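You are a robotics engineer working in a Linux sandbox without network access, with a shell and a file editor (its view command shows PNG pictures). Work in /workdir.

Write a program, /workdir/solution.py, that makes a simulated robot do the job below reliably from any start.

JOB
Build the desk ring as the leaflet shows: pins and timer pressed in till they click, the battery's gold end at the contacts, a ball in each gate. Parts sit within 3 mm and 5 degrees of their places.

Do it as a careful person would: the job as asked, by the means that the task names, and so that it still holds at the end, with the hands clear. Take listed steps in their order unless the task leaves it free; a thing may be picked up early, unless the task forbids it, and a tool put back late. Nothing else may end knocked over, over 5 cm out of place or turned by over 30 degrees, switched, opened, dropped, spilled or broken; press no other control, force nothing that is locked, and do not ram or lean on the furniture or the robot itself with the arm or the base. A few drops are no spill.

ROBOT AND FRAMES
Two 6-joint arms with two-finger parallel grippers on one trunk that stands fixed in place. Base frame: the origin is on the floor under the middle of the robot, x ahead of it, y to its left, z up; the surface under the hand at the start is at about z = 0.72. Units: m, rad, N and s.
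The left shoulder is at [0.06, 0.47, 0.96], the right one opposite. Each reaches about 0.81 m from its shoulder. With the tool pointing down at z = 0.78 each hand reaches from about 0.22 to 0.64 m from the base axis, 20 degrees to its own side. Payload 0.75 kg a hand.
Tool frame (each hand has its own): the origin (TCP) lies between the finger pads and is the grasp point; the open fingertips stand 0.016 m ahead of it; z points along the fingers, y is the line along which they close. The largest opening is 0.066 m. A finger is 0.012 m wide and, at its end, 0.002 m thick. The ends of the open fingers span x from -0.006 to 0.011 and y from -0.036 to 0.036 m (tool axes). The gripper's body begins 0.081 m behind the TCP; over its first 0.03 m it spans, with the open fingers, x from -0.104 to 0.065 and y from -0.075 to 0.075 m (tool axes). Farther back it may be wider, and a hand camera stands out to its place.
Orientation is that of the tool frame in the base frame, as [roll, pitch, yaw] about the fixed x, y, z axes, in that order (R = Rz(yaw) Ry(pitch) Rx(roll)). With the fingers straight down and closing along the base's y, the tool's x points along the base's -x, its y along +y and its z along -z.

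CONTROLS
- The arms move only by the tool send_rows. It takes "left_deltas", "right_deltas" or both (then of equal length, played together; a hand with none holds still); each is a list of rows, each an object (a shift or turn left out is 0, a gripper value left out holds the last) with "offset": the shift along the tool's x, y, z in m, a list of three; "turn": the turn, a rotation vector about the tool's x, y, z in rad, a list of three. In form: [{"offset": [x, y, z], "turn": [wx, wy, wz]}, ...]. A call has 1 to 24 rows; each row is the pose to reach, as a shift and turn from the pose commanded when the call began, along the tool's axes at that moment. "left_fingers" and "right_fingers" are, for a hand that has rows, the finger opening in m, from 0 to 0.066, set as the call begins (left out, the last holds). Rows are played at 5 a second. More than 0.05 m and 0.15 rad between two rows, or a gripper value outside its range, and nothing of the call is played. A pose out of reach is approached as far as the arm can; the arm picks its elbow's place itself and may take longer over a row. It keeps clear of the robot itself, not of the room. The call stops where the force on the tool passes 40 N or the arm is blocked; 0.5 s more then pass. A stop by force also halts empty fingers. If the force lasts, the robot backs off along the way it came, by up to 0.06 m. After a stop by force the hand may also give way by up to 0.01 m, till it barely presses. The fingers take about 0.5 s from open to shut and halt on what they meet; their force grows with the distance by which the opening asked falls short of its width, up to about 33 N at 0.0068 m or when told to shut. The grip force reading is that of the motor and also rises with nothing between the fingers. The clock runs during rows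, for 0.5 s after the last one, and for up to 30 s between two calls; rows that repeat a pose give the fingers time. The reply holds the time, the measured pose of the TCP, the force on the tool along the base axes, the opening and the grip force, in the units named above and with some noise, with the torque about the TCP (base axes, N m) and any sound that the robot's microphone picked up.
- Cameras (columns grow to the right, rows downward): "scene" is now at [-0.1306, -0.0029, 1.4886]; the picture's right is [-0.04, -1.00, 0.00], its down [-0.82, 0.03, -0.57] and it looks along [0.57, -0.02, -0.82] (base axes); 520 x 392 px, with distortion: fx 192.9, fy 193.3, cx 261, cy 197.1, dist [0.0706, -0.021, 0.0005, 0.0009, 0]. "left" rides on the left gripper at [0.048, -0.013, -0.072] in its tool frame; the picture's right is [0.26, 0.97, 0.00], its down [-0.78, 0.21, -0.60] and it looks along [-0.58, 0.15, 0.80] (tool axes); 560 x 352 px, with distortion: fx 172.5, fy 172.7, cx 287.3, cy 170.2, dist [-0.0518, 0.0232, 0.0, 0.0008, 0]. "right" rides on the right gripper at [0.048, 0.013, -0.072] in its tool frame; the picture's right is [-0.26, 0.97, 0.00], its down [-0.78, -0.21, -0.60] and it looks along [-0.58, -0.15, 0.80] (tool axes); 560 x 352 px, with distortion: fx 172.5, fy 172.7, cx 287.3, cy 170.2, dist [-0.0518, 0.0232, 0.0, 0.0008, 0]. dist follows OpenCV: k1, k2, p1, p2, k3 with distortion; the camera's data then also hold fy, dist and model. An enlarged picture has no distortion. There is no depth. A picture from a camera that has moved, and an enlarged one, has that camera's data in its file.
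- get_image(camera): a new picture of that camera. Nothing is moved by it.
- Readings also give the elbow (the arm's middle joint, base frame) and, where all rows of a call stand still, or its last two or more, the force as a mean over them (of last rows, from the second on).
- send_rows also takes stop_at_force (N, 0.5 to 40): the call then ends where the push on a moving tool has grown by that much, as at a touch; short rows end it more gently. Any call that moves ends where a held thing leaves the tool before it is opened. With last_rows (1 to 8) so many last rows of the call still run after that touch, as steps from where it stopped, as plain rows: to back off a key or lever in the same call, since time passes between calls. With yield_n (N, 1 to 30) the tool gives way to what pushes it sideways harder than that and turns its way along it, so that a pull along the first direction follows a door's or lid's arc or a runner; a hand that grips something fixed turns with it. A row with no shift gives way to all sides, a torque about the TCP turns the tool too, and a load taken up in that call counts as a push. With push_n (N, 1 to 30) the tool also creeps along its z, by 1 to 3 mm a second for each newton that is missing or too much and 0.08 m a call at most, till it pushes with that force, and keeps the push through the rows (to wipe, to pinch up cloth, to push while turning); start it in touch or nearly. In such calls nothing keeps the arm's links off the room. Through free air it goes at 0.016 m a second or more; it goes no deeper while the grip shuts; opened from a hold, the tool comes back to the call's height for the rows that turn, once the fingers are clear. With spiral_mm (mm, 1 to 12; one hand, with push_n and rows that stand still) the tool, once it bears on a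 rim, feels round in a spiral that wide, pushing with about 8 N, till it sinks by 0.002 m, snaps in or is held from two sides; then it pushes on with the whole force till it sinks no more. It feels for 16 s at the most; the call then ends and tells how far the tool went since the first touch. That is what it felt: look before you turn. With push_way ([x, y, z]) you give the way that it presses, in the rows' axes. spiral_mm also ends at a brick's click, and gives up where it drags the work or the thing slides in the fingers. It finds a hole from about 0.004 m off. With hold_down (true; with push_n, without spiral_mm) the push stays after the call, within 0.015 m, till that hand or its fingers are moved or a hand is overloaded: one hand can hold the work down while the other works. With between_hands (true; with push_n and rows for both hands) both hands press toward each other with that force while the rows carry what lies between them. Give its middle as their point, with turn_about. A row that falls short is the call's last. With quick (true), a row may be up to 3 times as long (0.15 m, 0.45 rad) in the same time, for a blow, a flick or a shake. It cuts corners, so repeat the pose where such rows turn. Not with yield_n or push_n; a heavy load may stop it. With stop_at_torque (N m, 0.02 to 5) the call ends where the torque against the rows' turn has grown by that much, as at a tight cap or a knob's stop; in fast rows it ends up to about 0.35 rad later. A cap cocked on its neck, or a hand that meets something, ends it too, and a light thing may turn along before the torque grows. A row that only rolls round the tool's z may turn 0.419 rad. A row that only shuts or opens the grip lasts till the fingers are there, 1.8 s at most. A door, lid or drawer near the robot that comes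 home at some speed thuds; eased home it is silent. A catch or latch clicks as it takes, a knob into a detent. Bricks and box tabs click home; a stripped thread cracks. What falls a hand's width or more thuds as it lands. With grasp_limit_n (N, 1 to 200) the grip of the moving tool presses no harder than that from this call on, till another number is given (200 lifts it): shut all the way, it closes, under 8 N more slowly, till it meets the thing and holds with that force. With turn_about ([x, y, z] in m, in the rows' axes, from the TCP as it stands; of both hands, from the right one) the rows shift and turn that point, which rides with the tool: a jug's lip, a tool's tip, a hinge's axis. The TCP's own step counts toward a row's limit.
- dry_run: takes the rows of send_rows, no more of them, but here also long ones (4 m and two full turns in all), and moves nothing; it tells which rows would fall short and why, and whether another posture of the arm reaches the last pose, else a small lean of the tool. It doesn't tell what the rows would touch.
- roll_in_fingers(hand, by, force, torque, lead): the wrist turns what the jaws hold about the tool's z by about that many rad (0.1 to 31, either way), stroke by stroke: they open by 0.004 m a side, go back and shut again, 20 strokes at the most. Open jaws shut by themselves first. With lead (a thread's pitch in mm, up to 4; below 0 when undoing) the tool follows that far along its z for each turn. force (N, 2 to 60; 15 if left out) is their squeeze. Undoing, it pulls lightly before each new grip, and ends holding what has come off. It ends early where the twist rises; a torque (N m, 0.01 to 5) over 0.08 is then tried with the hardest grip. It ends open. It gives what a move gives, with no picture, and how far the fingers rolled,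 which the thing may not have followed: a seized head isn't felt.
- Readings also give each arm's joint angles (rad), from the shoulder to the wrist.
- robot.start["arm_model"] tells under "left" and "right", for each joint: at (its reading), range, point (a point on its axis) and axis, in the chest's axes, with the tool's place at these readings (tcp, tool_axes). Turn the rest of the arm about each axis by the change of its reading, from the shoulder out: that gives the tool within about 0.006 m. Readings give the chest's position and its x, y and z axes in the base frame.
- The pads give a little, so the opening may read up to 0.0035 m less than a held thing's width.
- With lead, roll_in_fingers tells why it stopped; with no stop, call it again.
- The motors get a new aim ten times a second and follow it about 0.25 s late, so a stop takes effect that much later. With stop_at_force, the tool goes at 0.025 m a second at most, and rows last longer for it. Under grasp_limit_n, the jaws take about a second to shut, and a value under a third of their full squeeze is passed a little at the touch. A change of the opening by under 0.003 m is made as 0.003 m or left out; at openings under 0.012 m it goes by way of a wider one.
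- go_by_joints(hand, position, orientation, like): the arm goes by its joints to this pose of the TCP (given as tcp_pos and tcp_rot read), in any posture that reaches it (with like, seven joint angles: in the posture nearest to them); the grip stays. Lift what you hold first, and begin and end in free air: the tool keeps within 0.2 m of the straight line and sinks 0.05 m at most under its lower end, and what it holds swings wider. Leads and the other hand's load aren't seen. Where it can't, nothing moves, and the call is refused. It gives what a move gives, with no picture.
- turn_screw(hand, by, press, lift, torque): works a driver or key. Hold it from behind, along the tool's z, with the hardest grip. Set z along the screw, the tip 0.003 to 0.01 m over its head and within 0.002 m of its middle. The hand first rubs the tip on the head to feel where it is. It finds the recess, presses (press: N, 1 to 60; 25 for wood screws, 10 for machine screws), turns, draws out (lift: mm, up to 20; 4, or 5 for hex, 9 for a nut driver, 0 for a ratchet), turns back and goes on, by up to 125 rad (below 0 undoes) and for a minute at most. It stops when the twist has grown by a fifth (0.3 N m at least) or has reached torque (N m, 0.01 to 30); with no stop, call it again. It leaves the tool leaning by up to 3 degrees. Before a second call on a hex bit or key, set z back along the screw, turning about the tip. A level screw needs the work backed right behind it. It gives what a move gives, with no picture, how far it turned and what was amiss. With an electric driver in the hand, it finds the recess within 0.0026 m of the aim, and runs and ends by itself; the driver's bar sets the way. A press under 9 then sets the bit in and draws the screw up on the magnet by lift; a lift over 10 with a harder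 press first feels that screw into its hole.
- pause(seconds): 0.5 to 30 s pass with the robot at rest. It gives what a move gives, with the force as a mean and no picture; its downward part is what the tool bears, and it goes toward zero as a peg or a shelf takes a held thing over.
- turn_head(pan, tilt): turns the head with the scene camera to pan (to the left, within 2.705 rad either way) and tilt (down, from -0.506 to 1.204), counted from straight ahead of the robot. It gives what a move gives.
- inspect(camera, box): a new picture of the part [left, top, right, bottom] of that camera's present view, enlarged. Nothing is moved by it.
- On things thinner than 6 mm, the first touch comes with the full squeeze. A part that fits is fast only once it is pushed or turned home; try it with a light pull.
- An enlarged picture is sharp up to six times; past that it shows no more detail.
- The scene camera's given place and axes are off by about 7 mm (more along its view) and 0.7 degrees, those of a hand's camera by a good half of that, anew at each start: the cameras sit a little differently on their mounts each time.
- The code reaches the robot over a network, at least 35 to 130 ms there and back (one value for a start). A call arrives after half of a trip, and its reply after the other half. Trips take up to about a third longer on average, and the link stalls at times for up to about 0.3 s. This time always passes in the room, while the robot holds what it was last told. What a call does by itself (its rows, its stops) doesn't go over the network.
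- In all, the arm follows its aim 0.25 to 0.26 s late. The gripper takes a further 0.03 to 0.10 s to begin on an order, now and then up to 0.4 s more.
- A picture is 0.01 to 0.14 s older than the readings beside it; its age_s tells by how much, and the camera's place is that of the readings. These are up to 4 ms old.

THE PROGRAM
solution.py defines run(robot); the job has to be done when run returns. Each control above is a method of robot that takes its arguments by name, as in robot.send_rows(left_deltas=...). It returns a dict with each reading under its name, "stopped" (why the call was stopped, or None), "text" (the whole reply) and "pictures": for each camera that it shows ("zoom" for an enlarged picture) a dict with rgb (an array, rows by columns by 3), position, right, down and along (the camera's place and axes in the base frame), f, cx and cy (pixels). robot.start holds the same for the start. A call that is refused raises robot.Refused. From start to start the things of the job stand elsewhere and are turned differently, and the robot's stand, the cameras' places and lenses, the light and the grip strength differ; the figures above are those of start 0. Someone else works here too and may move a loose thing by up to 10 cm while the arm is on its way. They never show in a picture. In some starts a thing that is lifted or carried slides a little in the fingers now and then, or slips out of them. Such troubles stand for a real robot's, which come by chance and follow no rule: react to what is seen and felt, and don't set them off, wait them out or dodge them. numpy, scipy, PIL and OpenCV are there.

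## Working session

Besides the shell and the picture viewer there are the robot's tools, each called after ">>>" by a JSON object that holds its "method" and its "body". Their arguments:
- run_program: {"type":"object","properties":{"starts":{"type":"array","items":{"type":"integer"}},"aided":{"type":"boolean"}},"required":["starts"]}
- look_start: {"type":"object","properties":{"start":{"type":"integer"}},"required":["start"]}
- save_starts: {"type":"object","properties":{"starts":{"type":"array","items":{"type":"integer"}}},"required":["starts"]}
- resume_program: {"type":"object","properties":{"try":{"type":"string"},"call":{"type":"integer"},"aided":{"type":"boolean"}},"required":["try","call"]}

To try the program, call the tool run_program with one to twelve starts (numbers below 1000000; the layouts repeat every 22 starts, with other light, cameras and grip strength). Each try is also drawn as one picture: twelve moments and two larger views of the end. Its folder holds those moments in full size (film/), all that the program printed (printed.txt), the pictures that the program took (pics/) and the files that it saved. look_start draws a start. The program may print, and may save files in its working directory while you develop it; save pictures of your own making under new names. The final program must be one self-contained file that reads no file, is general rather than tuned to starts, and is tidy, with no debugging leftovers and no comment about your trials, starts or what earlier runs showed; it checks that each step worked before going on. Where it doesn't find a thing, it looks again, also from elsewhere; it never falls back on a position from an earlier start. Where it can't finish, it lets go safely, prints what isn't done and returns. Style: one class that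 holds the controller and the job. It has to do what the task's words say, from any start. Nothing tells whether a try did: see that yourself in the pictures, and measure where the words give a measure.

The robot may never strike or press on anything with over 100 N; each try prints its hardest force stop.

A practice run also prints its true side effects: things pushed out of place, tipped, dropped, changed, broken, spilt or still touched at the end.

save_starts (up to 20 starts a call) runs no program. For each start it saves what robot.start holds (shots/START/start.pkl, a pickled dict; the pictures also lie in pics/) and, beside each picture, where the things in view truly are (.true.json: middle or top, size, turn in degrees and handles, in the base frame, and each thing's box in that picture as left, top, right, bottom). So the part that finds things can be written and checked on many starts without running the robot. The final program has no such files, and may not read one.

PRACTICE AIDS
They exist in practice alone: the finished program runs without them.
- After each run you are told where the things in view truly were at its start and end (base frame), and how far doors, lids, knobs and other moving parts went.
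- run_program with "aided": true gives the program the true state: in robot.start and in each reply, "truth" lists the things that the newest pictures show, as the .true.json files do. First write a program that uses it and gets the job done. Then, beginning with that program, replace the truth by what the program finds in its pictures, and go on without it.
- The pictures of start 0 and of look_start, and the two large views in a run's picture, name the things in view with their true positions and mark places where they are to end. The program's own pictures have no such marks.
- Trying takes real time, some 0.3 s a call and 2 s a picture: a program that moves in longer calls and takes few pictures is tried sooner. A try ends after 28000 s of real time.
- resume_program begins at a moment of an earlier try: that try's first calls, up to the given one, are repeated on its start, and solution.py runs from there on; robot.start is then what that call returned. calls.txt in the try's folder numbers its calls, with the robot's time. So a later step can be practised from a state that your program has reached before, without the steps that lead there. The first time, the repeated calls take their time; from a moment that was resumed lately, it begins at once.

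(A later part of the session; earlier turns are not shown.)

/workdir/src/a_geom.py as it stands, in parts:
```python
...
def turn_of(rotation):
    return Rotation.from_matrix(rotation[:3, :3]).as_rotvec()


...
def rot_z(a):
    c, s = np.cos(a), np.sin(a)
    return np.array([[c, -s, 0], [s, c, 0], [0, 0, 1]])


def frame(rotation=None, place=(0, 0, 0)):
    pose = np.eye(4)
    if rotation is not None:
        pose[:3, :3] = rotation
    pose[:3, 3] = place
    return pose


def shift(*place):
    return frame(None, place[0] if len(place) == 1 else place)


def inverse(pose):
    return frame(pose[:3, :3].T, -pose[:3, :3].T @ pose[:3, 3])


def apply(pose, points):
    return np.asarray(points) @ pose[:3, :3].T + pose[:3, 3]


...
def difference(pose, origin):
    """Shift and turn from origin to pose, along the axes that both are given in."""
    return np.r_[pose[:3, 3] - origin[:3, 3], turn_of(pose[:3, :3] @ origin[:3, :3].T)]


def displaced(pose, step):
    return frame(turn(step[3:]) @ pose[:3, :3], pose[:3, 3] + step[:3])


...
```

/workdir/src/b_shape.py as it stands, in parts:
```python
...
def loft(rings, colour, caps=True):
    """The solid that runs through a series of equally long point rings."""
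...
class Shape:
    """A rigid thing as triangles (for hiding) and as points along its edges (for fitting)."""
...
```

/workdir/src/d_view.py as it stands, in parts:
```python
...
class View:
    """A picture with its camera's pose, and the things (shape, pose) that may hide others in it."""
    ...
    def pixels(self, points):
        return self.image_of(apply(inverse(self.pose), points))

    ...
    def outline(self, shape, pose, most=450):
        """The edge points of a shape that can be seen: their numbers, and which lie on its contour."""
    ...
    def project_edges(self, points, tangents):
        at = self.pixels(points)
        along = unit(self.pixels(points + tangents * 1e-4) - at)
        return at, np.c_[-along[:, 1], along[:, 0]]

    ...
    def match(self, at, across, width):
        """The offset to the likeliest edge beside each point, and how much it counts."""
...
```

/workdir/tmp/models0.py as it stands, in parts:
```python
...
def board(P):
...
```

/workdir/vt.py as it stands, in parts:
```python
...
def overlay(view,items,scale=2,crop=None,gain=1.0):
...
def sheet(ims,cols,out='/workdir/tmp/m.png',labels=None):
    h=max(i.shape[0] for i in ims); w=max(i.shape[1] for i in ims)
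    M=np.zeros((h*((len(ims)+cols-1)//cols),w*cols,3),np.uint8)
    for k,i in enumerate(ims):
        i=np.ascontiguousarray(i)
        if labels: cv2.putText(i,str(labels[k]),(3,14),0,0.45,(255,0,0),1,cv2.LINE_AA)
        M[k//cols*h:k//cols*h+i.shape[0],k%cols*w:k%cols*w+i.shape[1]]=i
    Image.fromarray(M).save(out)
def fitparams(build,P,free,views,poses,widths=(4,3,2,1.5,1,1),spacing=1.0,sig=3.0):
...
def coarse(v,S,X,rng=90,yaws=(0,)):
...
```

View /workdir/tmp/m.png

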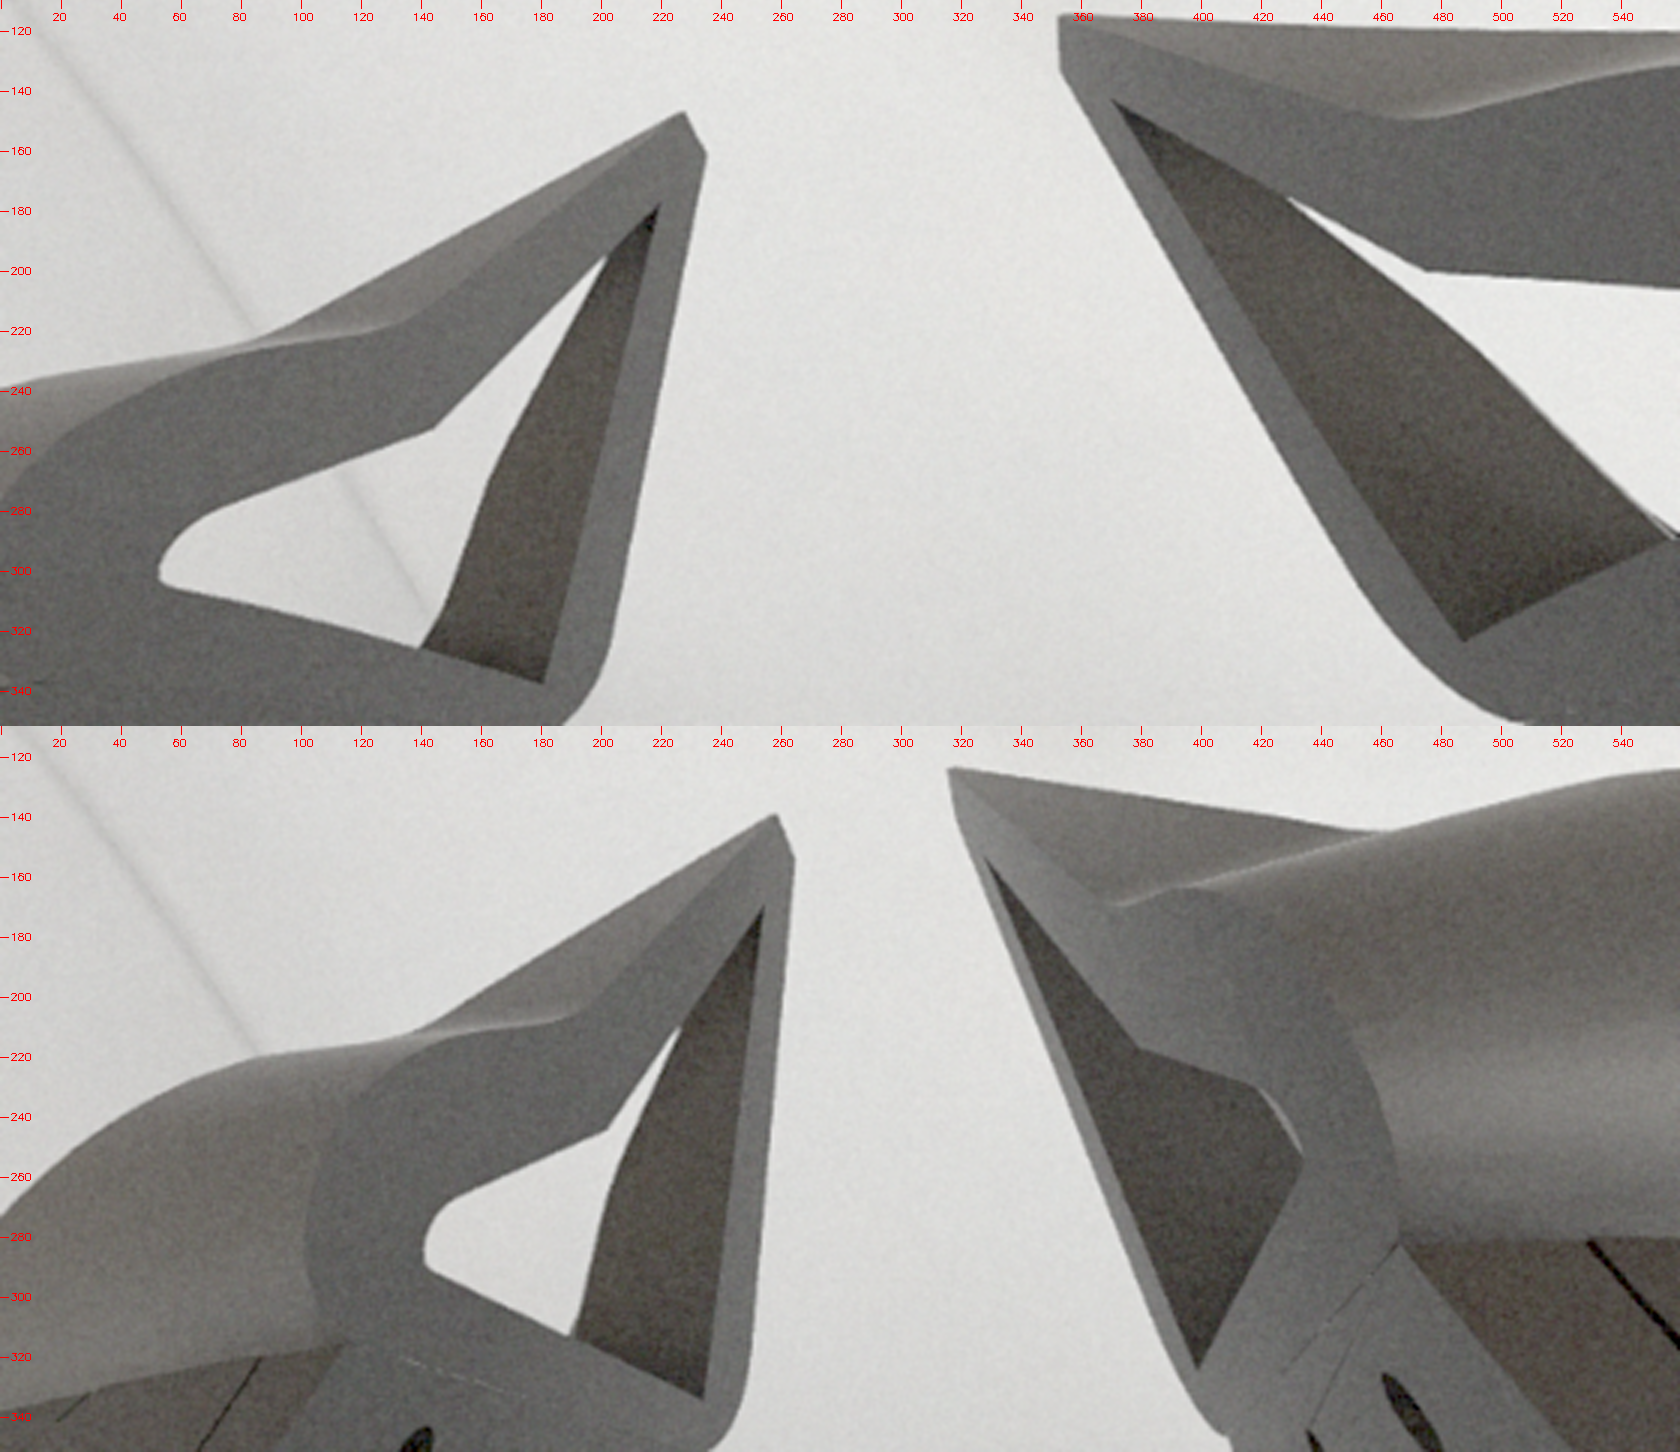

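```bash
cd /workdir; cat > tmp/f3.py <<'E'
exec(open('/workdir/vt.py').read())
from scipy.optimize import least_squares
L=pickle.load(open('runs/009_start7/log.pkl','rb'))
l=[l for l in L if l['tag']=='fing' and l['h']=='right'][0]
H=frame(Rotation.from_euler('xyz',l['r']['right_tcp_rot']).as_matrix(),l['r']['right_tcp_pos'])
v=View(l['pic']); C=inverse(H)@v.told; print(C)
obs=dict(A=[(227.3,146.7),(352.5,115),(258.3,138.7),(315.7,123.3)],B=[(235,161),(353,133),(264.3,153.7),(318.3,140)],C=[(219.5,177),(370,142.3),(254.3,169),(327.7,153)],D=[(180.7,337.3),(487.5,323),(234,333.7),(398.3,323.7)],E=[(144,252.3),(474.3,199.7),(201.7,243.7),(378.7,217)],F=[(130,218),(470,149),(190,206),(372,170)])
def res(p):
    v.pose=displaced(C,np.r_[p[:3]*MM,p[3:6]*DEG]); r=[]
    for i,k in enumerate(obs):
        x,y,z=p[6+3*i:9+3*i]
        P=np.array([[x,s*(y+w/2),z] for w in(66,30) for s in(-1,1)])*MM
        r+=list((v.pixels(P)-obs[k]).ravel())
    return np.r_[r,p[3:6]/.4,(p[8]-16)*10,(p[6]+p[9])*10]
o=least_squares(res,np.r_[np.zeros(6),[0,0,0]*6]); print(o.cost,o.x[:6]); print(o.x[6:].reshape(-1,3))
ims=[]
for s in range(20):
    d=pickle.load(open(f'shots/{s}/start.pkl','rb'))
    if s in(1,2,3,4,5,6,7,8,9,10,11,12): ims+=[overlay(View(d['pictures'][h]),[],.5,None,1.6) for h in('left','right')]
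sheet(ims,6)
E
python3 tmp/f3.py
```

```text
[[-0.2544 -0.7752 -0.5783  0.0482]
 [ 0.9671 -0.2022 -0.1544  0.0137]
 [ 0.0027 -0.5985  0.8011 -0.0725]
 [ 0.      0.      0.      1.    ]]
3.4622066529770503 [-7.9543 -3.7254  6.2298 -0.151   0.      0.3905]
[[  4.7138   0.3076  16.    ]
 [ -4.7138   0.0897  15.6478]
 [ -1.3733   1.8461  -2.447 ]
 [-20.1855   7.0879 -55.8774]
 [  7.1253   5.9516 -43.5344]
 [ 15.9812   6.0732 -38.7288]]
```

View /workdir/tmp/m.png

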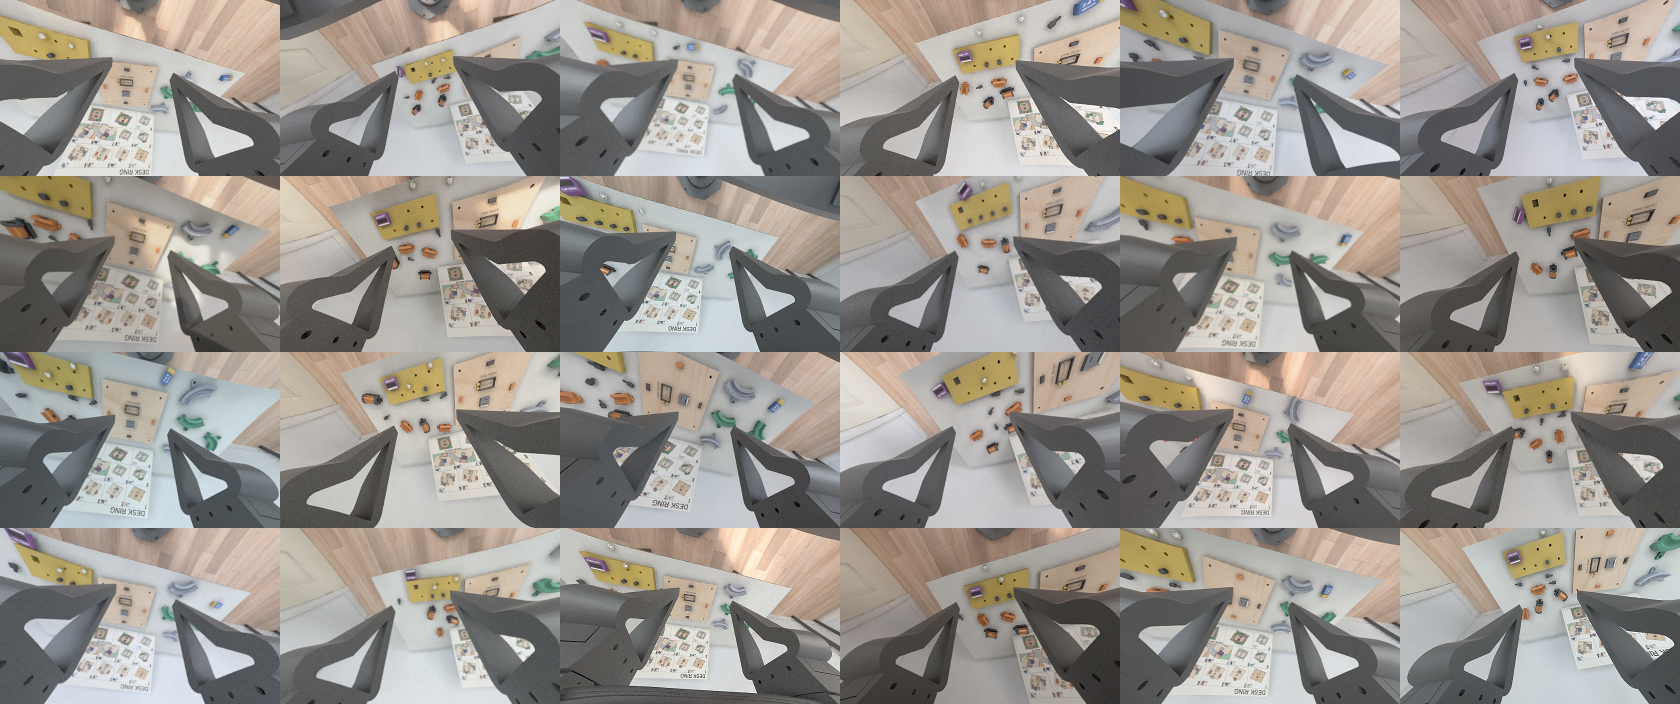

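```bash
cd /workdir; cat >> tmp/models0.py <<'E'
FK=['A','F','G','H','I','J','K','L','M','N','B']
def finger(P,w):
    inner=lambda z: P['y0']+P['sl']*(16-z)
    ring=[(P[k+'x'],P[k+'z']) for k in FK]
    a=[(x,w/2+inner(z),z) for x,z in ring]; b=[(x,w/2+inner(z)+P['t0']+P['ts']*min(16-z,P['tm']),z) for x,z in ring]
    hole=[(P[k+'x'],w/2+inner(P[k+'z'])-.02,P[k+'z']) for k in 'CED']
    o=[loft([a,b],'black')]
    o.append(loft([[(x,-y,z) for x,y,z in r] for r in(a,b)],'black'))
    return o
E
cat > tmp/f3.py <<'E'
exec(open('/workdir/vt.py').read()); exec(open('/workdir/tmp/models0.py').read())
P=dict(y0=.2,sl=.095,t0=2,ts=.27,tm=100,Ax=4.7,Az=16,Bx=-4.7,Bz=16,Fx=16,Fz=-38.7,Gx=21,Gz=-45,Hx=25,Hz=-50,Ix=26,Iz=-56,Jx=23,Jz=-62,Kx=17,Kz=-66,Lx=17,Lz=-90,Mx=-22,Mz=-90,Nx=-25,Nz=-56,Cx=-1.4,Cz=-2.4,Dx=-20.2,Dz=-55.9,Ex=7.1,Ez=-43.5)
cams=[]
for s in (7,14,16):
    L=pickle.load(open(f'runs/009_start{s}/log.pkl','rb'))
    for h in('right','left'):
        F=[l for l in L if l['tag']=='fing' and l['h']==h][:4]; l=F[0]
        H=frame(Rotation.from_euler('xyz',l['r'][h+'_tcp_rot']).as_matrix(),l['r'][h+'_tcp_pos'])
        C=inverse(H)@View(l['pic']).told
        vs=[(View(l[k],C),l['r'][h+'_gripper_width']*1e3) for l in F for k in('pic','zoom')]
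        v=vs[0][0]; S=Shape(finger(P,66)); ch,con=v.outline(S,np.eye(4)); ch=ch[con&(S.points[ch,2]>-.035)]
        g=v.tone.mean(2); gx,gy=cv2.Sobel(g,cv2.CV_32F,1,0),cv2.Sobel(g,cv2.CV_32F,0,1); m=cv2.GaussianBlur(np.minimum(np.hypot(gx,gy),200),(0,0),2)
        def sc(d):
            p=v.pixels(S.points[ch]-d); return cv2.remap(m,p[None].astype(np.float32),None,1).mean()
        d=max(itertools.product(np.arange(-12,13,1.5)*MM,repeat=3),key=lambda d:sc(np.array(d)))
        cams.append([vs,shift(-np.array(d))]); print(s,h,np.array(d)*1e3)
free=[k for k in P if k not in('Az','Lz','Mz','Bx','Lx','Mx','tm') and k[0] not in 'CDE']; P0=dict(P); n=len(free)
for width in (8,6,4,4,3,3,2,2,1.5,1):
    N=n+6*len(cams); Hs=np.eye(N)*1e-3; g=np.zeros(N); rs=[]
    sg=np.array([.05 if k in('sl','ts') else 3 for k in free]); Hs[:n,:n]=np.diag(1/sg**2); g[:n]=np.array([P0[k]-P[k] for k in free])/sg**2
    for j,(vs,X) in enumerate(cams):
        i=n+6*j+3; Hs[i:i+3,i:i+3]+=np.eye(3)/(.4*DEG)**2; g[i:i+3]-=turn_of(X)/(.4*DEG)**2
        for v,w in vs:
            S=Shape(finger(P,w),1); dC=[]
            for k in free:
                Q=dict(P); Q[k]+=1e-3; Q['Bx']=-Q['Ax']; dC.append((np.vstack([s[0] for s in finger(Q,w)])*MM-S.corners)/1e-3)
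            ch,con=v.outline(S,X,1500); ch=ch[con]; pts=apply(X,S.points[ch])
            at,ac=v.project_edges(pts,S.tangents[ch]@X[:3,:3].T); off,wt=v.match(at,ac,width)
            sl=np.stack([np.einsum('ij,ij->i',v.pixels(pts+1e-5*a)-at,ac) for a in np.eye(3)],1)/1e-5
            J=np.zeros((len(ch),N)); J[:,n+6*j:n+6*j+6]=np.c_[sl,np.cross(pts-X[:3,3],sl)]
            e=S.edges[ch]; a=e[:,0].astype(int); b=e[:,1].astype(int); t=e[:,2:3]
            for k in range(n): J[:,k]=np.einsum('ij,ij->i',(dC[k][a]*(1-t)+dC[k][b]*t)@X[:3,:3].T,sl)
            tr=wt/(1+(off/(.7*width))**2)**2/(width)**2*np.where(S.points[ch,2]>-.04,1,.15)
            Hs+=J.T@(J*tr[:,None]); g+=J.T@(tr*off); rs.append(float((np.minimum(wt*2,1)*np.exp(-.5*(off/.9)**2)).mean()))
    d=np.linalg.solve(Hs,g)
    for k in range(n): P[free[k]]+=d[k]
    P['Bx']=-P['Ax']
    for j,c in enumerate(cams): c[1]=displaced(c[1],d[n+6*j:n+6*j+6])
print(np.mean(rs),{k:round(float(v),3) for k,v in P.items()})
for vs,X in cams: print(-X[:3,3]*1e3,turn_of(X)/DEG)
sheet([overlay(cams[j][0][k][0],[(Shape(finger(P,cams[j][0][k][1]),1),cams[j][1])],1,None,2) for j in(0,3,4) for k in(0,6,3)],3)
E
python3 tmp/f3.py
```

```text
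7 right [-6.  -4.5  0. ]
7 left [ 1.5  0.  -6. ]
14 right [  1.5   0.  -12. ]
14 left [-1.5  3.   3. ]
16 right [-3.  0.  0.]
16 left [ 0.  0. -9.]
0.8852197393177305 {'y0': -0.096, 'sl': 0.101, 't0': 1.903, 'ts': 0.349, 'tm': 100.0, 'Ax': 4.961, 'Az': 16.0, 'Bx': -4.961, 'Bz': 15.897, 'Fx': 15.299, 'Fz': -35.926, 'Gx': 21.967, 'Gz': -44.199, 'Hx': 22.377, 'Hz': -43.961, 'Ix': 22.401, 'Iz': -55.999, 'Jx': 23.0, 'Jz': -62.0, 'Kx': 17.0, 'Kz': -66.0, 'Lx': 17.0, 'Lz': -90.0, 'Mx': -22.0, 'Mz': -90.0, 'Nx': -29.063, 'Nz': -51.593, 'Cx': -1.4, 'Cz': -2.4, 'Dx': -20.2, 'Dz': -55.9, 'Ex': 7.1, 'Ez': -43.5}
[-7.7171 -3.6963  6.4185] [ 0.0026 -0.1065 -0.5637]
[ 0.5416  0.2205 -1.7475] [ 0.0316 -0.3137  0.0728]
[ 0.571  -0.6756 -7.4934] [-0.5619 -0.056  -0.3274]
[-2.3931  3.3345  6.7911] [0.0716 0.2638 0.0816]
[-3.647  -0.8145  3.9493] [-0.4448 -0.1285  0.1229]
[-0.8963 -0.0978 -4.5126] [0.0946 0.2378 0.1834]
```

View /workdir/tmp/m.png

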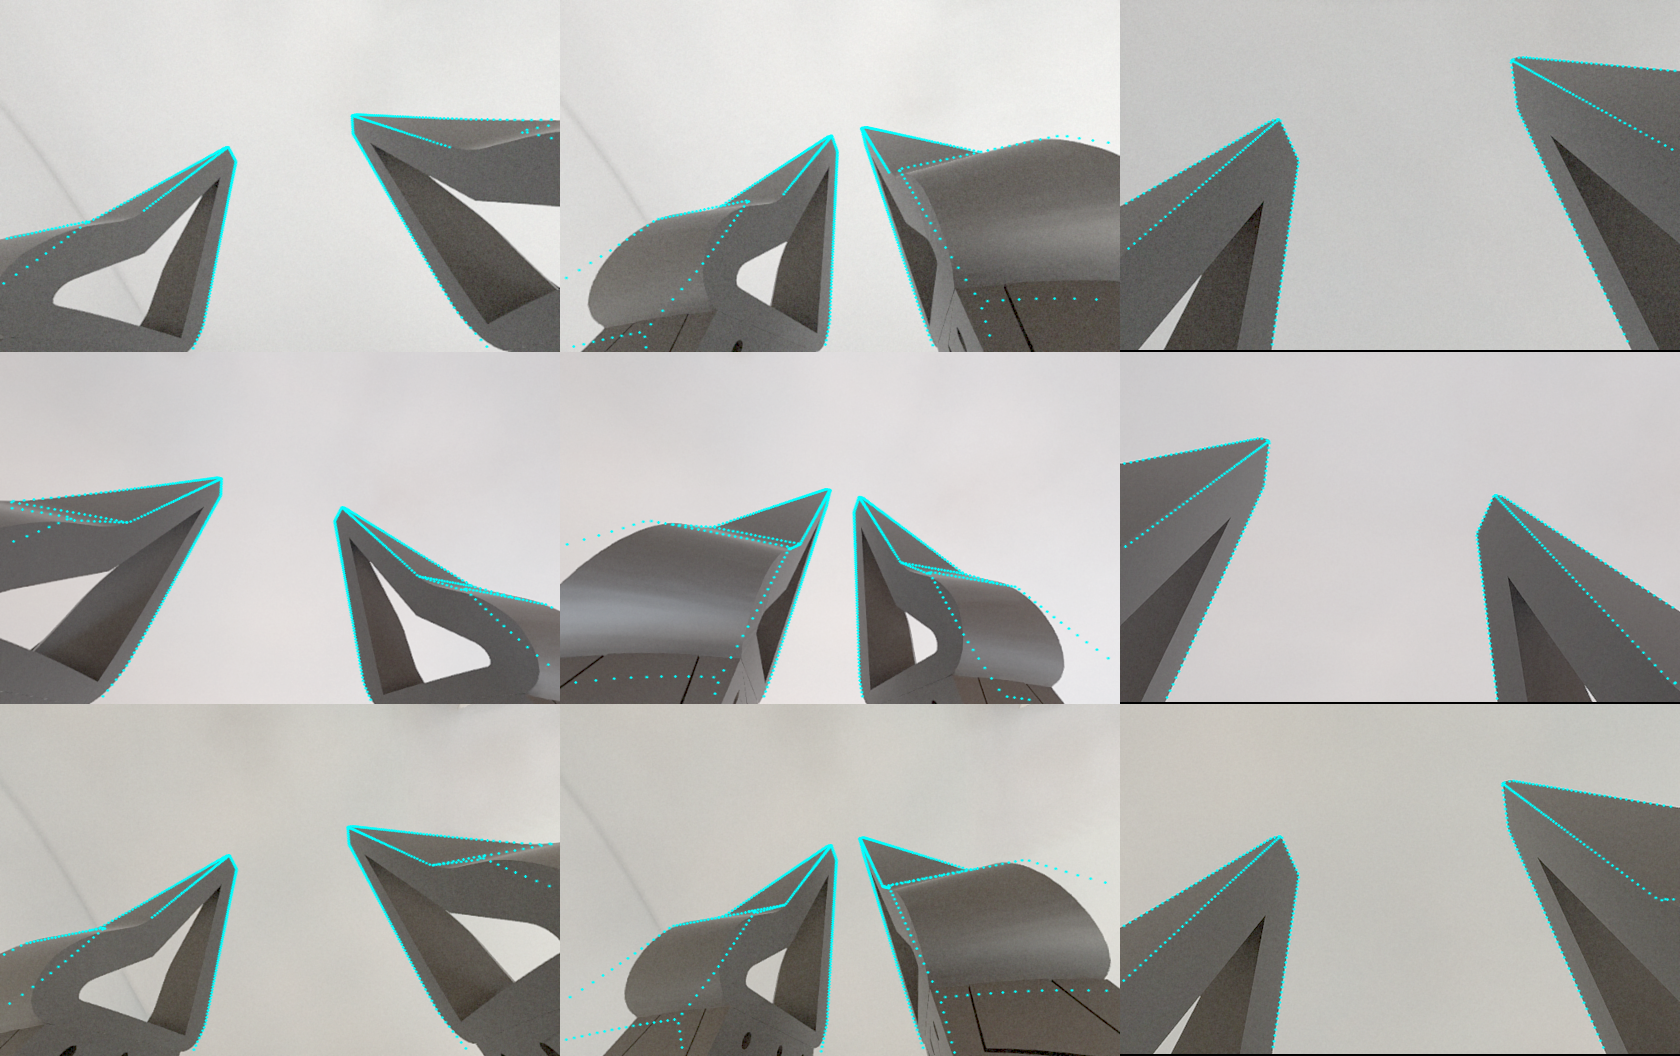

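```bash
cd /workdir; cat > src/c_parts.py <<'E'
def finger_pair(opening, margin=0.0, root=-90):
    """Both fingers in the tool frame; with a margin they are drawn that much too large."""
    m = margin
    side = [(5 + m, 16 + m), (15.3 + m, -35.9), (22.3 + m, -44), (23 + m, -62), (17, -66), (17, -90), (-22, -90),
            (-29.1 - m, -51.6), (-5 - m, 16 + m)]
    if root > -90:
        side = [side[0], (5 + 0.1985 * (16 - root), root), (-5 - 0.357 * (16 - root), root), side[-1]]
    faces = [[(x, opening / 2 + start + slope * (16 - z), z) for x, z in side]
             for start, slope in ((-0.1 - m, 0.101), (1.8 + m, 0.45))]
    return [loft(np.array(faces) * (1, sign, 1), 'black') for sign in (1, -1)]


E
cat >> vt.py <<'E'
def toolpose(r,h): return frame(Rotation.from_euler('xyz',r[h+'_tcp_rot']).as_matrix(),r[h+'_tcp_pos'])
def calib(pics,r,h,ws):
    C=inverse(toolpose(r,h))@View(pics[0]).told
    S=Shape(finger_pair(ws*1e3,root=-34),0.7); S.sharp[:]=False
    keep=S.points[:,2]>-0.030
    S.points,S.tangents,S.sharp,S.normals=S.points[keep],S.tangents[keep],S.sharp[keep],[n[keep] for n in S.normals]
    vs=[View(p,C) for p in pics]; v=vs[0]
    ch=v.outline(S,np.eye(4),150)[0]
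    g=v.tone.mean(2); m=cv2.GaussianBlur(np.minimum(np.hypot(cv2.Sobel(g,cv2.CV_32F,1,0),cv2.Sobel(g,cv2.CV_32F,0,1)),200),(0,0),2)
    D=np.array(list(itertools.product(np.arange(-14,14.1,1)*MM,repeat=3)))
    d=D[cv2.remap(m,v.pixels(S.points[ch][None]-D[:,None]).astype(np.float32),None,1).mean(1).argmax()]
    X,q,sd=fit(vs,S,shift(-d),[.005]*3+[.4*DEG]*3,(6,4,3,3,2,2,1.5,1,1,1))
    return inverse(X)@C,q,difference(inverse(X)@C,C)
E
cat > tmp/f4.py <<'E'
exec(open('/workdir/vt.py').read()); exec(open('/workdir/tmp/models0.py').read())
ds=[]
for s in range(20):
    d=pickle.load(open(f'shots/{s}/start.pkl','rb'))
    for h in('left','right'):
        C,q,df=calib([d['pictures'][h]],d,h,d[h+'_gripper_width']); ds.append(np.r_[df[:3]*1e3,df[3:]/DEG,q])
ds=np.array(ds); print(ds.mean(0),ds.std(0),ds.min(0),ds.max(0),sep='\n')
P=dict(S=122,th=12,rx=11,ry=5,rc=97,rz0=4,rz=6,rb=1.5,hr=4,hc=100.5,sx=18,s0=14,s1=50,sz=9,wx=16,w0=45,w1=49,a0=-10,a1=10,a2=39,a3=42,c0=-10,c1=3,c2=22,c3=25,bx=28,b0=-51,b1=-17,bz=10,bi0=1.5,bi=3.5,bz0=7,gx=36,g0=2,g1=10,gz=8)
S=Shape(board(P),2); data=[]
for s in (7,14,16):
    L=pickle.load(open(f'runs/009_start{s}/log.pkl','rb'))
    for h in('right','left'):
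        F=[l for l in L if l['tag']=='fing' and l['h']==h]; l=F[0]
        C,q,df=calib([l['pic'],l['zoom']],l['r'],h,0.066); print(s,h,round(q,2),df[:3]*1e3,df[3:]/DEG)
        for l in L:
            if l['h']!=h or l['tag']=='fing': continue
            H=toolpose(l['r'],h); C0=inverse(H)@View(l['pic']).told
            v=View(l['pic'],H@C,[(Shape(finger_pair(l['r'][h+'_gripper_width']*1e3,1),50),H)])
            X0=frame(rot_z(l['B']['yaw']*DEG),l['B']['centre'])
            X,q,sd=fit([v],S,coarse(v,S,X0,30),[.02]*3+[.05]*3,(8,6,4,4,3,2,1.5,1))
            data.append(dict(s=s,h=h,tag=l['tag'],v=v,X=X,X0=X0,q=q,H=H,r=l['r'],cmd=l['cmd']))
print(np.array([d['q'] for d in data]).round(2))
good=[d for d in data if d['tag']=='board' and d['q']>.55]
P,Xs=fitparams(board,P,[k for k in P if k not in('S',)],[d['v'] for d in good],[d['X'] for d in good],(2,2,1.5,1,1,.8,.8),1.5)
for d in data: del d['v'].tone
pickle.dump((P,[{**d,'v':d['v'].__dict__} for d in data]),open('tmp/bdata.pkl','wb')) if False else None
import builtins
S=Shape(board(P),2); out=[]
for d in data:
    v=d['v']; v.tone=cv2.GaussianBlur(v.rgb.astype(np.float32),(0,0),.6)
    X,q,sd=fit([v],S,d['X'],[.02]*3+[.05]*3,(3,2,1.5,1,1,1)); out.append({**{k:d[k] for k in d if k!='v'},'X':X,'q':q,'sd':sd})
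pickle.dump((P,out),open('tmp/bdata.pkl','wb'))
E
time python3 tmp/f4.py
```

```text
[-3.8715 -0.4442  0.5611  0.0131 -0.0556  0.0194  0.9701]
[2.9972 2.4121 3.8194 0.1682 0.1623 0.175  0.0154]
[-11.7826  -6.3755  -7.4378  -0.42    -0.4478  -0.2857   0.9284]
[1.9923 5.6981 8.2906 0.3415 0.283  0.3682 0.9901]
7 right 0.99 [-7.9732 -3.3031  6.5303] [0.0021 0.093  0.5539]
7 left 0.98 [ 0.1203 -0.0136 -1.7962] [-0.0865  0.2643 -0.1114]
14 right 0.98 [ 0.4197  0.3109 -7.2813] [0.5253 0.0335 0.3007]
14 left 0.99 [-2.2257  3.0469  7.1567] [-0.1321 -0.2217 -0.1273]
16 right 0.99 [-3.7605 -0.3308  3.9743] [ 0.4517  0.116  -0.1094]
16 left 0.98 [-0.6263 -0.4722 -4.3235] [-0.1262 -0.2199 -0.2036]
[0.72 0.63 0.7  0.62 0.72 0.59 0.72 0.75 0.7  0.6  0.66 0.68 0.72 0.61 0.58 0.62 0.65 0.63 0.58 0.58 0.57 0.57 0.62 0.64 0.65 0.63 0.63 0.56 0.69 0.67 0.64 0.65 0.64
 0.67 0.64 0.68 0.66 0.7  0.5  0.68 0.64 0.63 0.58 0.63 0.64 0.6  0.58 0.6  0.62 0.61 0.59 0.64 0.61 0.61 0.59 0.62 0.71 0.37 0.59 0.52 0.63 0.66 0.41 0.51 0.73 0.45
 0.64 0.34 0.46 0.43 0.33 0.6  0.54 0.55 0.31 0.45 0.35 0.67 0.69 0.72 0.7  0.67 0.59 0.67 0.68 0.69 0.66 0.66 0.69 0.73 0.63 0.68 0.67 0.62 0.61 0.58 0.56 0.55 0.56
 0.57 0.57 0.58 0.6  0.63 0.72 0.69 0.67 0.68 0.66 0.7  0.63 0.64 0.7  0.7  0.69 0.66 0.71 0.67 0.64 0.62 0.56 0.6  0.53 0.56 0.53 0.54 0.54 0.56 0.58 0.65 0.67 0.69
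 0.71 0.71 0.69 0.69 0.7  0.73 0.65 0.67 0.72 0.7  0.7  0.72 0.75 0.65 0.61 0.61 0.61 0.6  0.56 0.57 0.58 0.62 0.65 0.71]
[0.8, 0.78, 0.88, 0.78, 0.79, 0.78, 0.81, 0.88, 0.85, 0.76, 0.73, 0.76, 0.88, 0.8, 0.72, 0.62, 0.78, 0.75, 0.76, 0.73, 0.75, 0.8, 0.79, 0.76, 0.74, 0.77, 0.75, 0.66, 0.74, 0.75, 0.76, 0.78, 0.74, 0.71, 0.8, 0.85, 0.8, 0.85, 0.82, 0.75, 0.76, 0.76, 0.77, 0.81, 0.8, 0.75, 0.8, 0.81, 0.78, 0.79, 0.79, 0.81, 0.72, 0.78, 0.8, 0.82, 0.74, 0.75, 0.81, 0.8, 0.82, 0.77, 0.82, 0.83, 0.74, 0.79, 0.8, 0.77, 0.78, 0.8, 0.8, 0.81, 0.76, 0.78, 0.79, 0.79, 0.76, 0.8] th=11.44(0.08) rx=10.93(0.01) ry=5.96(0.01) rc=97.01(0.01) rz0=5.96(0.02) rz=5.99(0.02) rb=0.00(0.01) hr=3.99(0.01) hc=100.51(0.01) sx=18.06(0.01) s0=14.03(0.01) s1=49.50(0.02) sz=9.82(0.02) wx=15.14(0.03) w0=45.80(0.02) w1=49.44(0.02) a0=-9.90(0.09) a1=10.16(0.08) a2=39.08(0.03) a3=41.57(0.03) c0=-9.75(0.08) c1=2.07(0.07) c2=21.10(0.03) c3=23.65(0.03) bx=28.70(0.01) b0=-51.63(0.01) b1=-16.22(0.01) bz=7.68(0.03) bi0=1.15(0.02) bi=3.97(0.01) bz0=6.36(0.03) gx=37.79(0.02) g0=3.03(0.02) g1=10.80(0.02) gz=6.56(0.04)
real	0m44.301s
user	0m48.762s
sys	0m4.671s
```

```bash
cd /workdir; ls; ls src tmp runs; wc -l src/* dev.py vt.py tmp/*.py; cat dev.py
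```

```text
__pycache__
dev.py
mont.py
pics
runs
shots
solution.py
src
start0
tmp
vt.py
runs:
002_start1
003_start0
004_start0
005_start0
006_start0
007_start0
008_start0
009_start14
009_start16
009_start7

src:
a_geom.py
b_shape.py
c_parts.py
d_view.py

tmp:
bdata.pkl
f1.py
f2.py
f3.py
f4.py
m.png
models0.py
   82 src/a_geom.py
  109 src/b_shape.py
   12 src/c_parts.py
  143 src/d_view.py
   87 dev.py
   83 vt.py
   15 tmp/f1.py
   10 tmp/f2.py
   41 tmp/f3.py
   32 tmp/f4.py
   47 tmp/models0.py
  661 total
import numpy as np, json, cv2, time
from scipy.spatial.transform import Rotation as Rot
def rotv(v): return Rot.from_rotvec(v).as_matrix()
def logR(R): return Rot.from_matrix(R).as_rotvec()
def rpy(a): return Rot.from_euler('xyz',a).as_matrix()
def to_rpy(R): return Rot.from_matrix(R).as_euler('xyz')
def Rz(a): return rotv([0,0,a])
def Ry(a): return rotv([0,a,0])
def Rx(a): return rotv([a,0,0])
def T(R=None,p=None):
    M=np.eye(4)
    if R is not None: M[:3,:3]=R
    if p is not None: M[:3,3]=p
    return M
def inv(M): return T(M[:3,:3].T,-M[:3,:3].T@M[:3,3])
DOWN=np.diag([-1.,1,-1])
def tool(p,yaw=0,tilt=0,roll=0):
    "yaw: heading of the side that the camera looks to; tilt: fingers lean along heading"
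    return T(Rz(yaw)@Ry(-tilt)@Rx(roll)@DOWN,p)
def proj(pic, P):
    d=np.array(P)-pic['position']
    v=np.array([d@pic['right'],d@pic['down'],d@pic['along']])
    x,y=v[0]/v[2],v[1]/v[2]
    k1,k2,p1,p2,k3=pic.get('dist',[0]*5)
    r2=x*x+y*y; s=1+k1*r2+k2*r2*r2
    return pic['cx']+pic['f']*(x*s+2*p1*x*y+p2*(r2+2*x*x)), pic['cy']+pic.get('fy',pic['f'])*(y*s+p1*(r2+2*y*y)+2*p2*x*y)
class Bot:
    def __init__(s,robot):
        s.r=robot; s.last=robot.start; s.cmd={h:s.meas(h) for h in('left','right')}
        s.n=0
    def meas(s,h): return T(rpy(s.last[h+'_tcp_rot']),s.last[h+'_tcp_pos'])
    def call(s,name,**k):
        t=time.time()
        r=getattr(s.r,name)(**k); s.n+=1
        if 'left_tcp_pos' in r: s.last=r
        s.dt=time.time()-t
        return r
    def joints(s,h,M,**k):
        r=s.call('go_by_joints',hand=h,position=M[:3,3].tolist(),orientation=to_rpy(M[:3,:3]).tolist(),**k); s.cmd[h]=M.copy(); return r
    def move(s,h,M,step=0.03,turn=0.12,hold=0,fingers=None,**k):
        while True:
            D=inv(s.cmd[h])@M; d=D[:3,3]; w=logR(D[:3,:3])
            n=max(1,int(np.ceil(max(np.linalg.norm(d)/step,np.linalg.norm(w)/turn))))
            m=min(n,24-hold)
            rows=[{'offset':(d*i/n).tolist(),'turn':(w*i/n).tolist()} for i in range(1,m+1)]
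            if m==n: rows+=[rows[-1]]*hold
            a={h+'_deltas':rows}
            if fingers is not None: a[h+'_fingers']=fingers
            r=s.call('send_rows',**a,**k)
            if r['stopped']:
                s.cmd[h]=s.meas(h); return r
            s.cmd[h]=s.cmd[h]@T(rotv(w*m/n),d*m/n)
            if m==n: return r
    def show(s,h,tag=''):
        r=s.last; M=s.meas(h); C=s.cmd[h]
        print(f"[{s.n}] {tag} t={r['time']} dt={s.dt:.1f} pos={np.round(M[:3,3],4)} err={np.round((M[:3,3]-C[:3,3])*1e3,1)} rot={np.round(np.degrees(logR(M[:3,:3]@C[:3,:3].T)),1)} F={r[h+'_contact_force']} w={r[h+'_gripper_width']} g={r[h+'_grasp_force']} stop={r['stopped']} pics={list(r.get('pictures',{}))}")
    def zoom(s,cam,pic,P,w):
        u,v=proj(pic,P); H,W=pic['rgb'].shape[:2]; h=w*H/W
        u=np.clip(u,w/2,W-w/2); v=np.clip(v,h/2,H-h/2)
        return s.call('inspect',camera=cam,box=[int(u-w/2),int(v-h/2),int(u+w/2),int(v+h/2)])
    def pic(s,cam): return s.call('get_image',camera=cam)['pictures'][cam]
CAMP={'left':np.array([0.048,-0.013,-0.072]),'right':np.array([0.048,0.013,-0.072])}
def view_pose(h,P,yaw,elev,dist,off=0.30):
    "tool pose so that P lies at dist from the camera, seen at elev from vertical, 'off' rad from the tool axis"
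    R=tool([0,0,0],yaw,elev-off)[:3,:3]
    d=Rz(yaw)@np.array([np.sin(elev),0,-np.cos(elev)])
    return T(R,np.array(P)-d*dist-R@CAMP[h])
class Kin:
    L1,L2,L3,BEND=np.hypot(.3,.06),0.3,0.1997,np.arctan2(.06,.3)
    LO=np.array([-3.05,-1.81,0.2,-3.05,-1.83,-3.05]); HI=np.array([3.05,1.22,3.1,3.05,2.19,3.05])
    def __init__(s,h):
        s.s=1 if h=='right' else -1; s.sh=np.array([0.06,-0.47*s.s,0.96])
    def fk(s,q):
        A=Rz(s.s*q[0]); e=s.sh+A@Ry(q[1]+s.BEND-np.pi/2)@[s.L1,0,0]
        F=A@Ry(q[1]+q[2]-np.pi/2); w=e+F[:,0]*s.L2
        R=F@Rx(s.s*q[3])@Ry(q[4])@Rx(s.s*q[5])@Ry(np.pi/2)
        return T(R,w+R[:,2]*s.L3)
    def ik(s,M):
        w=M[:3,3]-M[:3,2]*s.L3-s.sh; d=np.linalg.norm(w)
        if d>=s.L1+s.L2: return None
        hd=np.arctan2(w[1],w[0]); el=np.arcsin(w[2]/d)
        a=np.arccos((s.L1**2+d*d-s.L2**2)/(2*s.L1*d)); b=np.pi-np.arccos((s.L1**2+s.L2**2-d*d)/(2*s.L1*s.L2))
        q1=np.pi/2-s.BEND-el-a; q2=b+s.BEND
        W=(Rz(hd)@Ry(q1+q2-np.pi/2)).T@M[:3,:3]@Ry(-np.pi/2)
        return np.array([s.s*hd,q1,q2,s.s*np.arctan2(W[1,0],-W[2,0]),np.arccos(np.clip(W[0,0],-1,1)),s.s*np.arctan2(W[0,1],W[0,2])])
KIN={h:Kin(h) for h in('left','right')}
def q6(r,h): return np.delete(np.array(r[h+'_joint angles']),2)
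```

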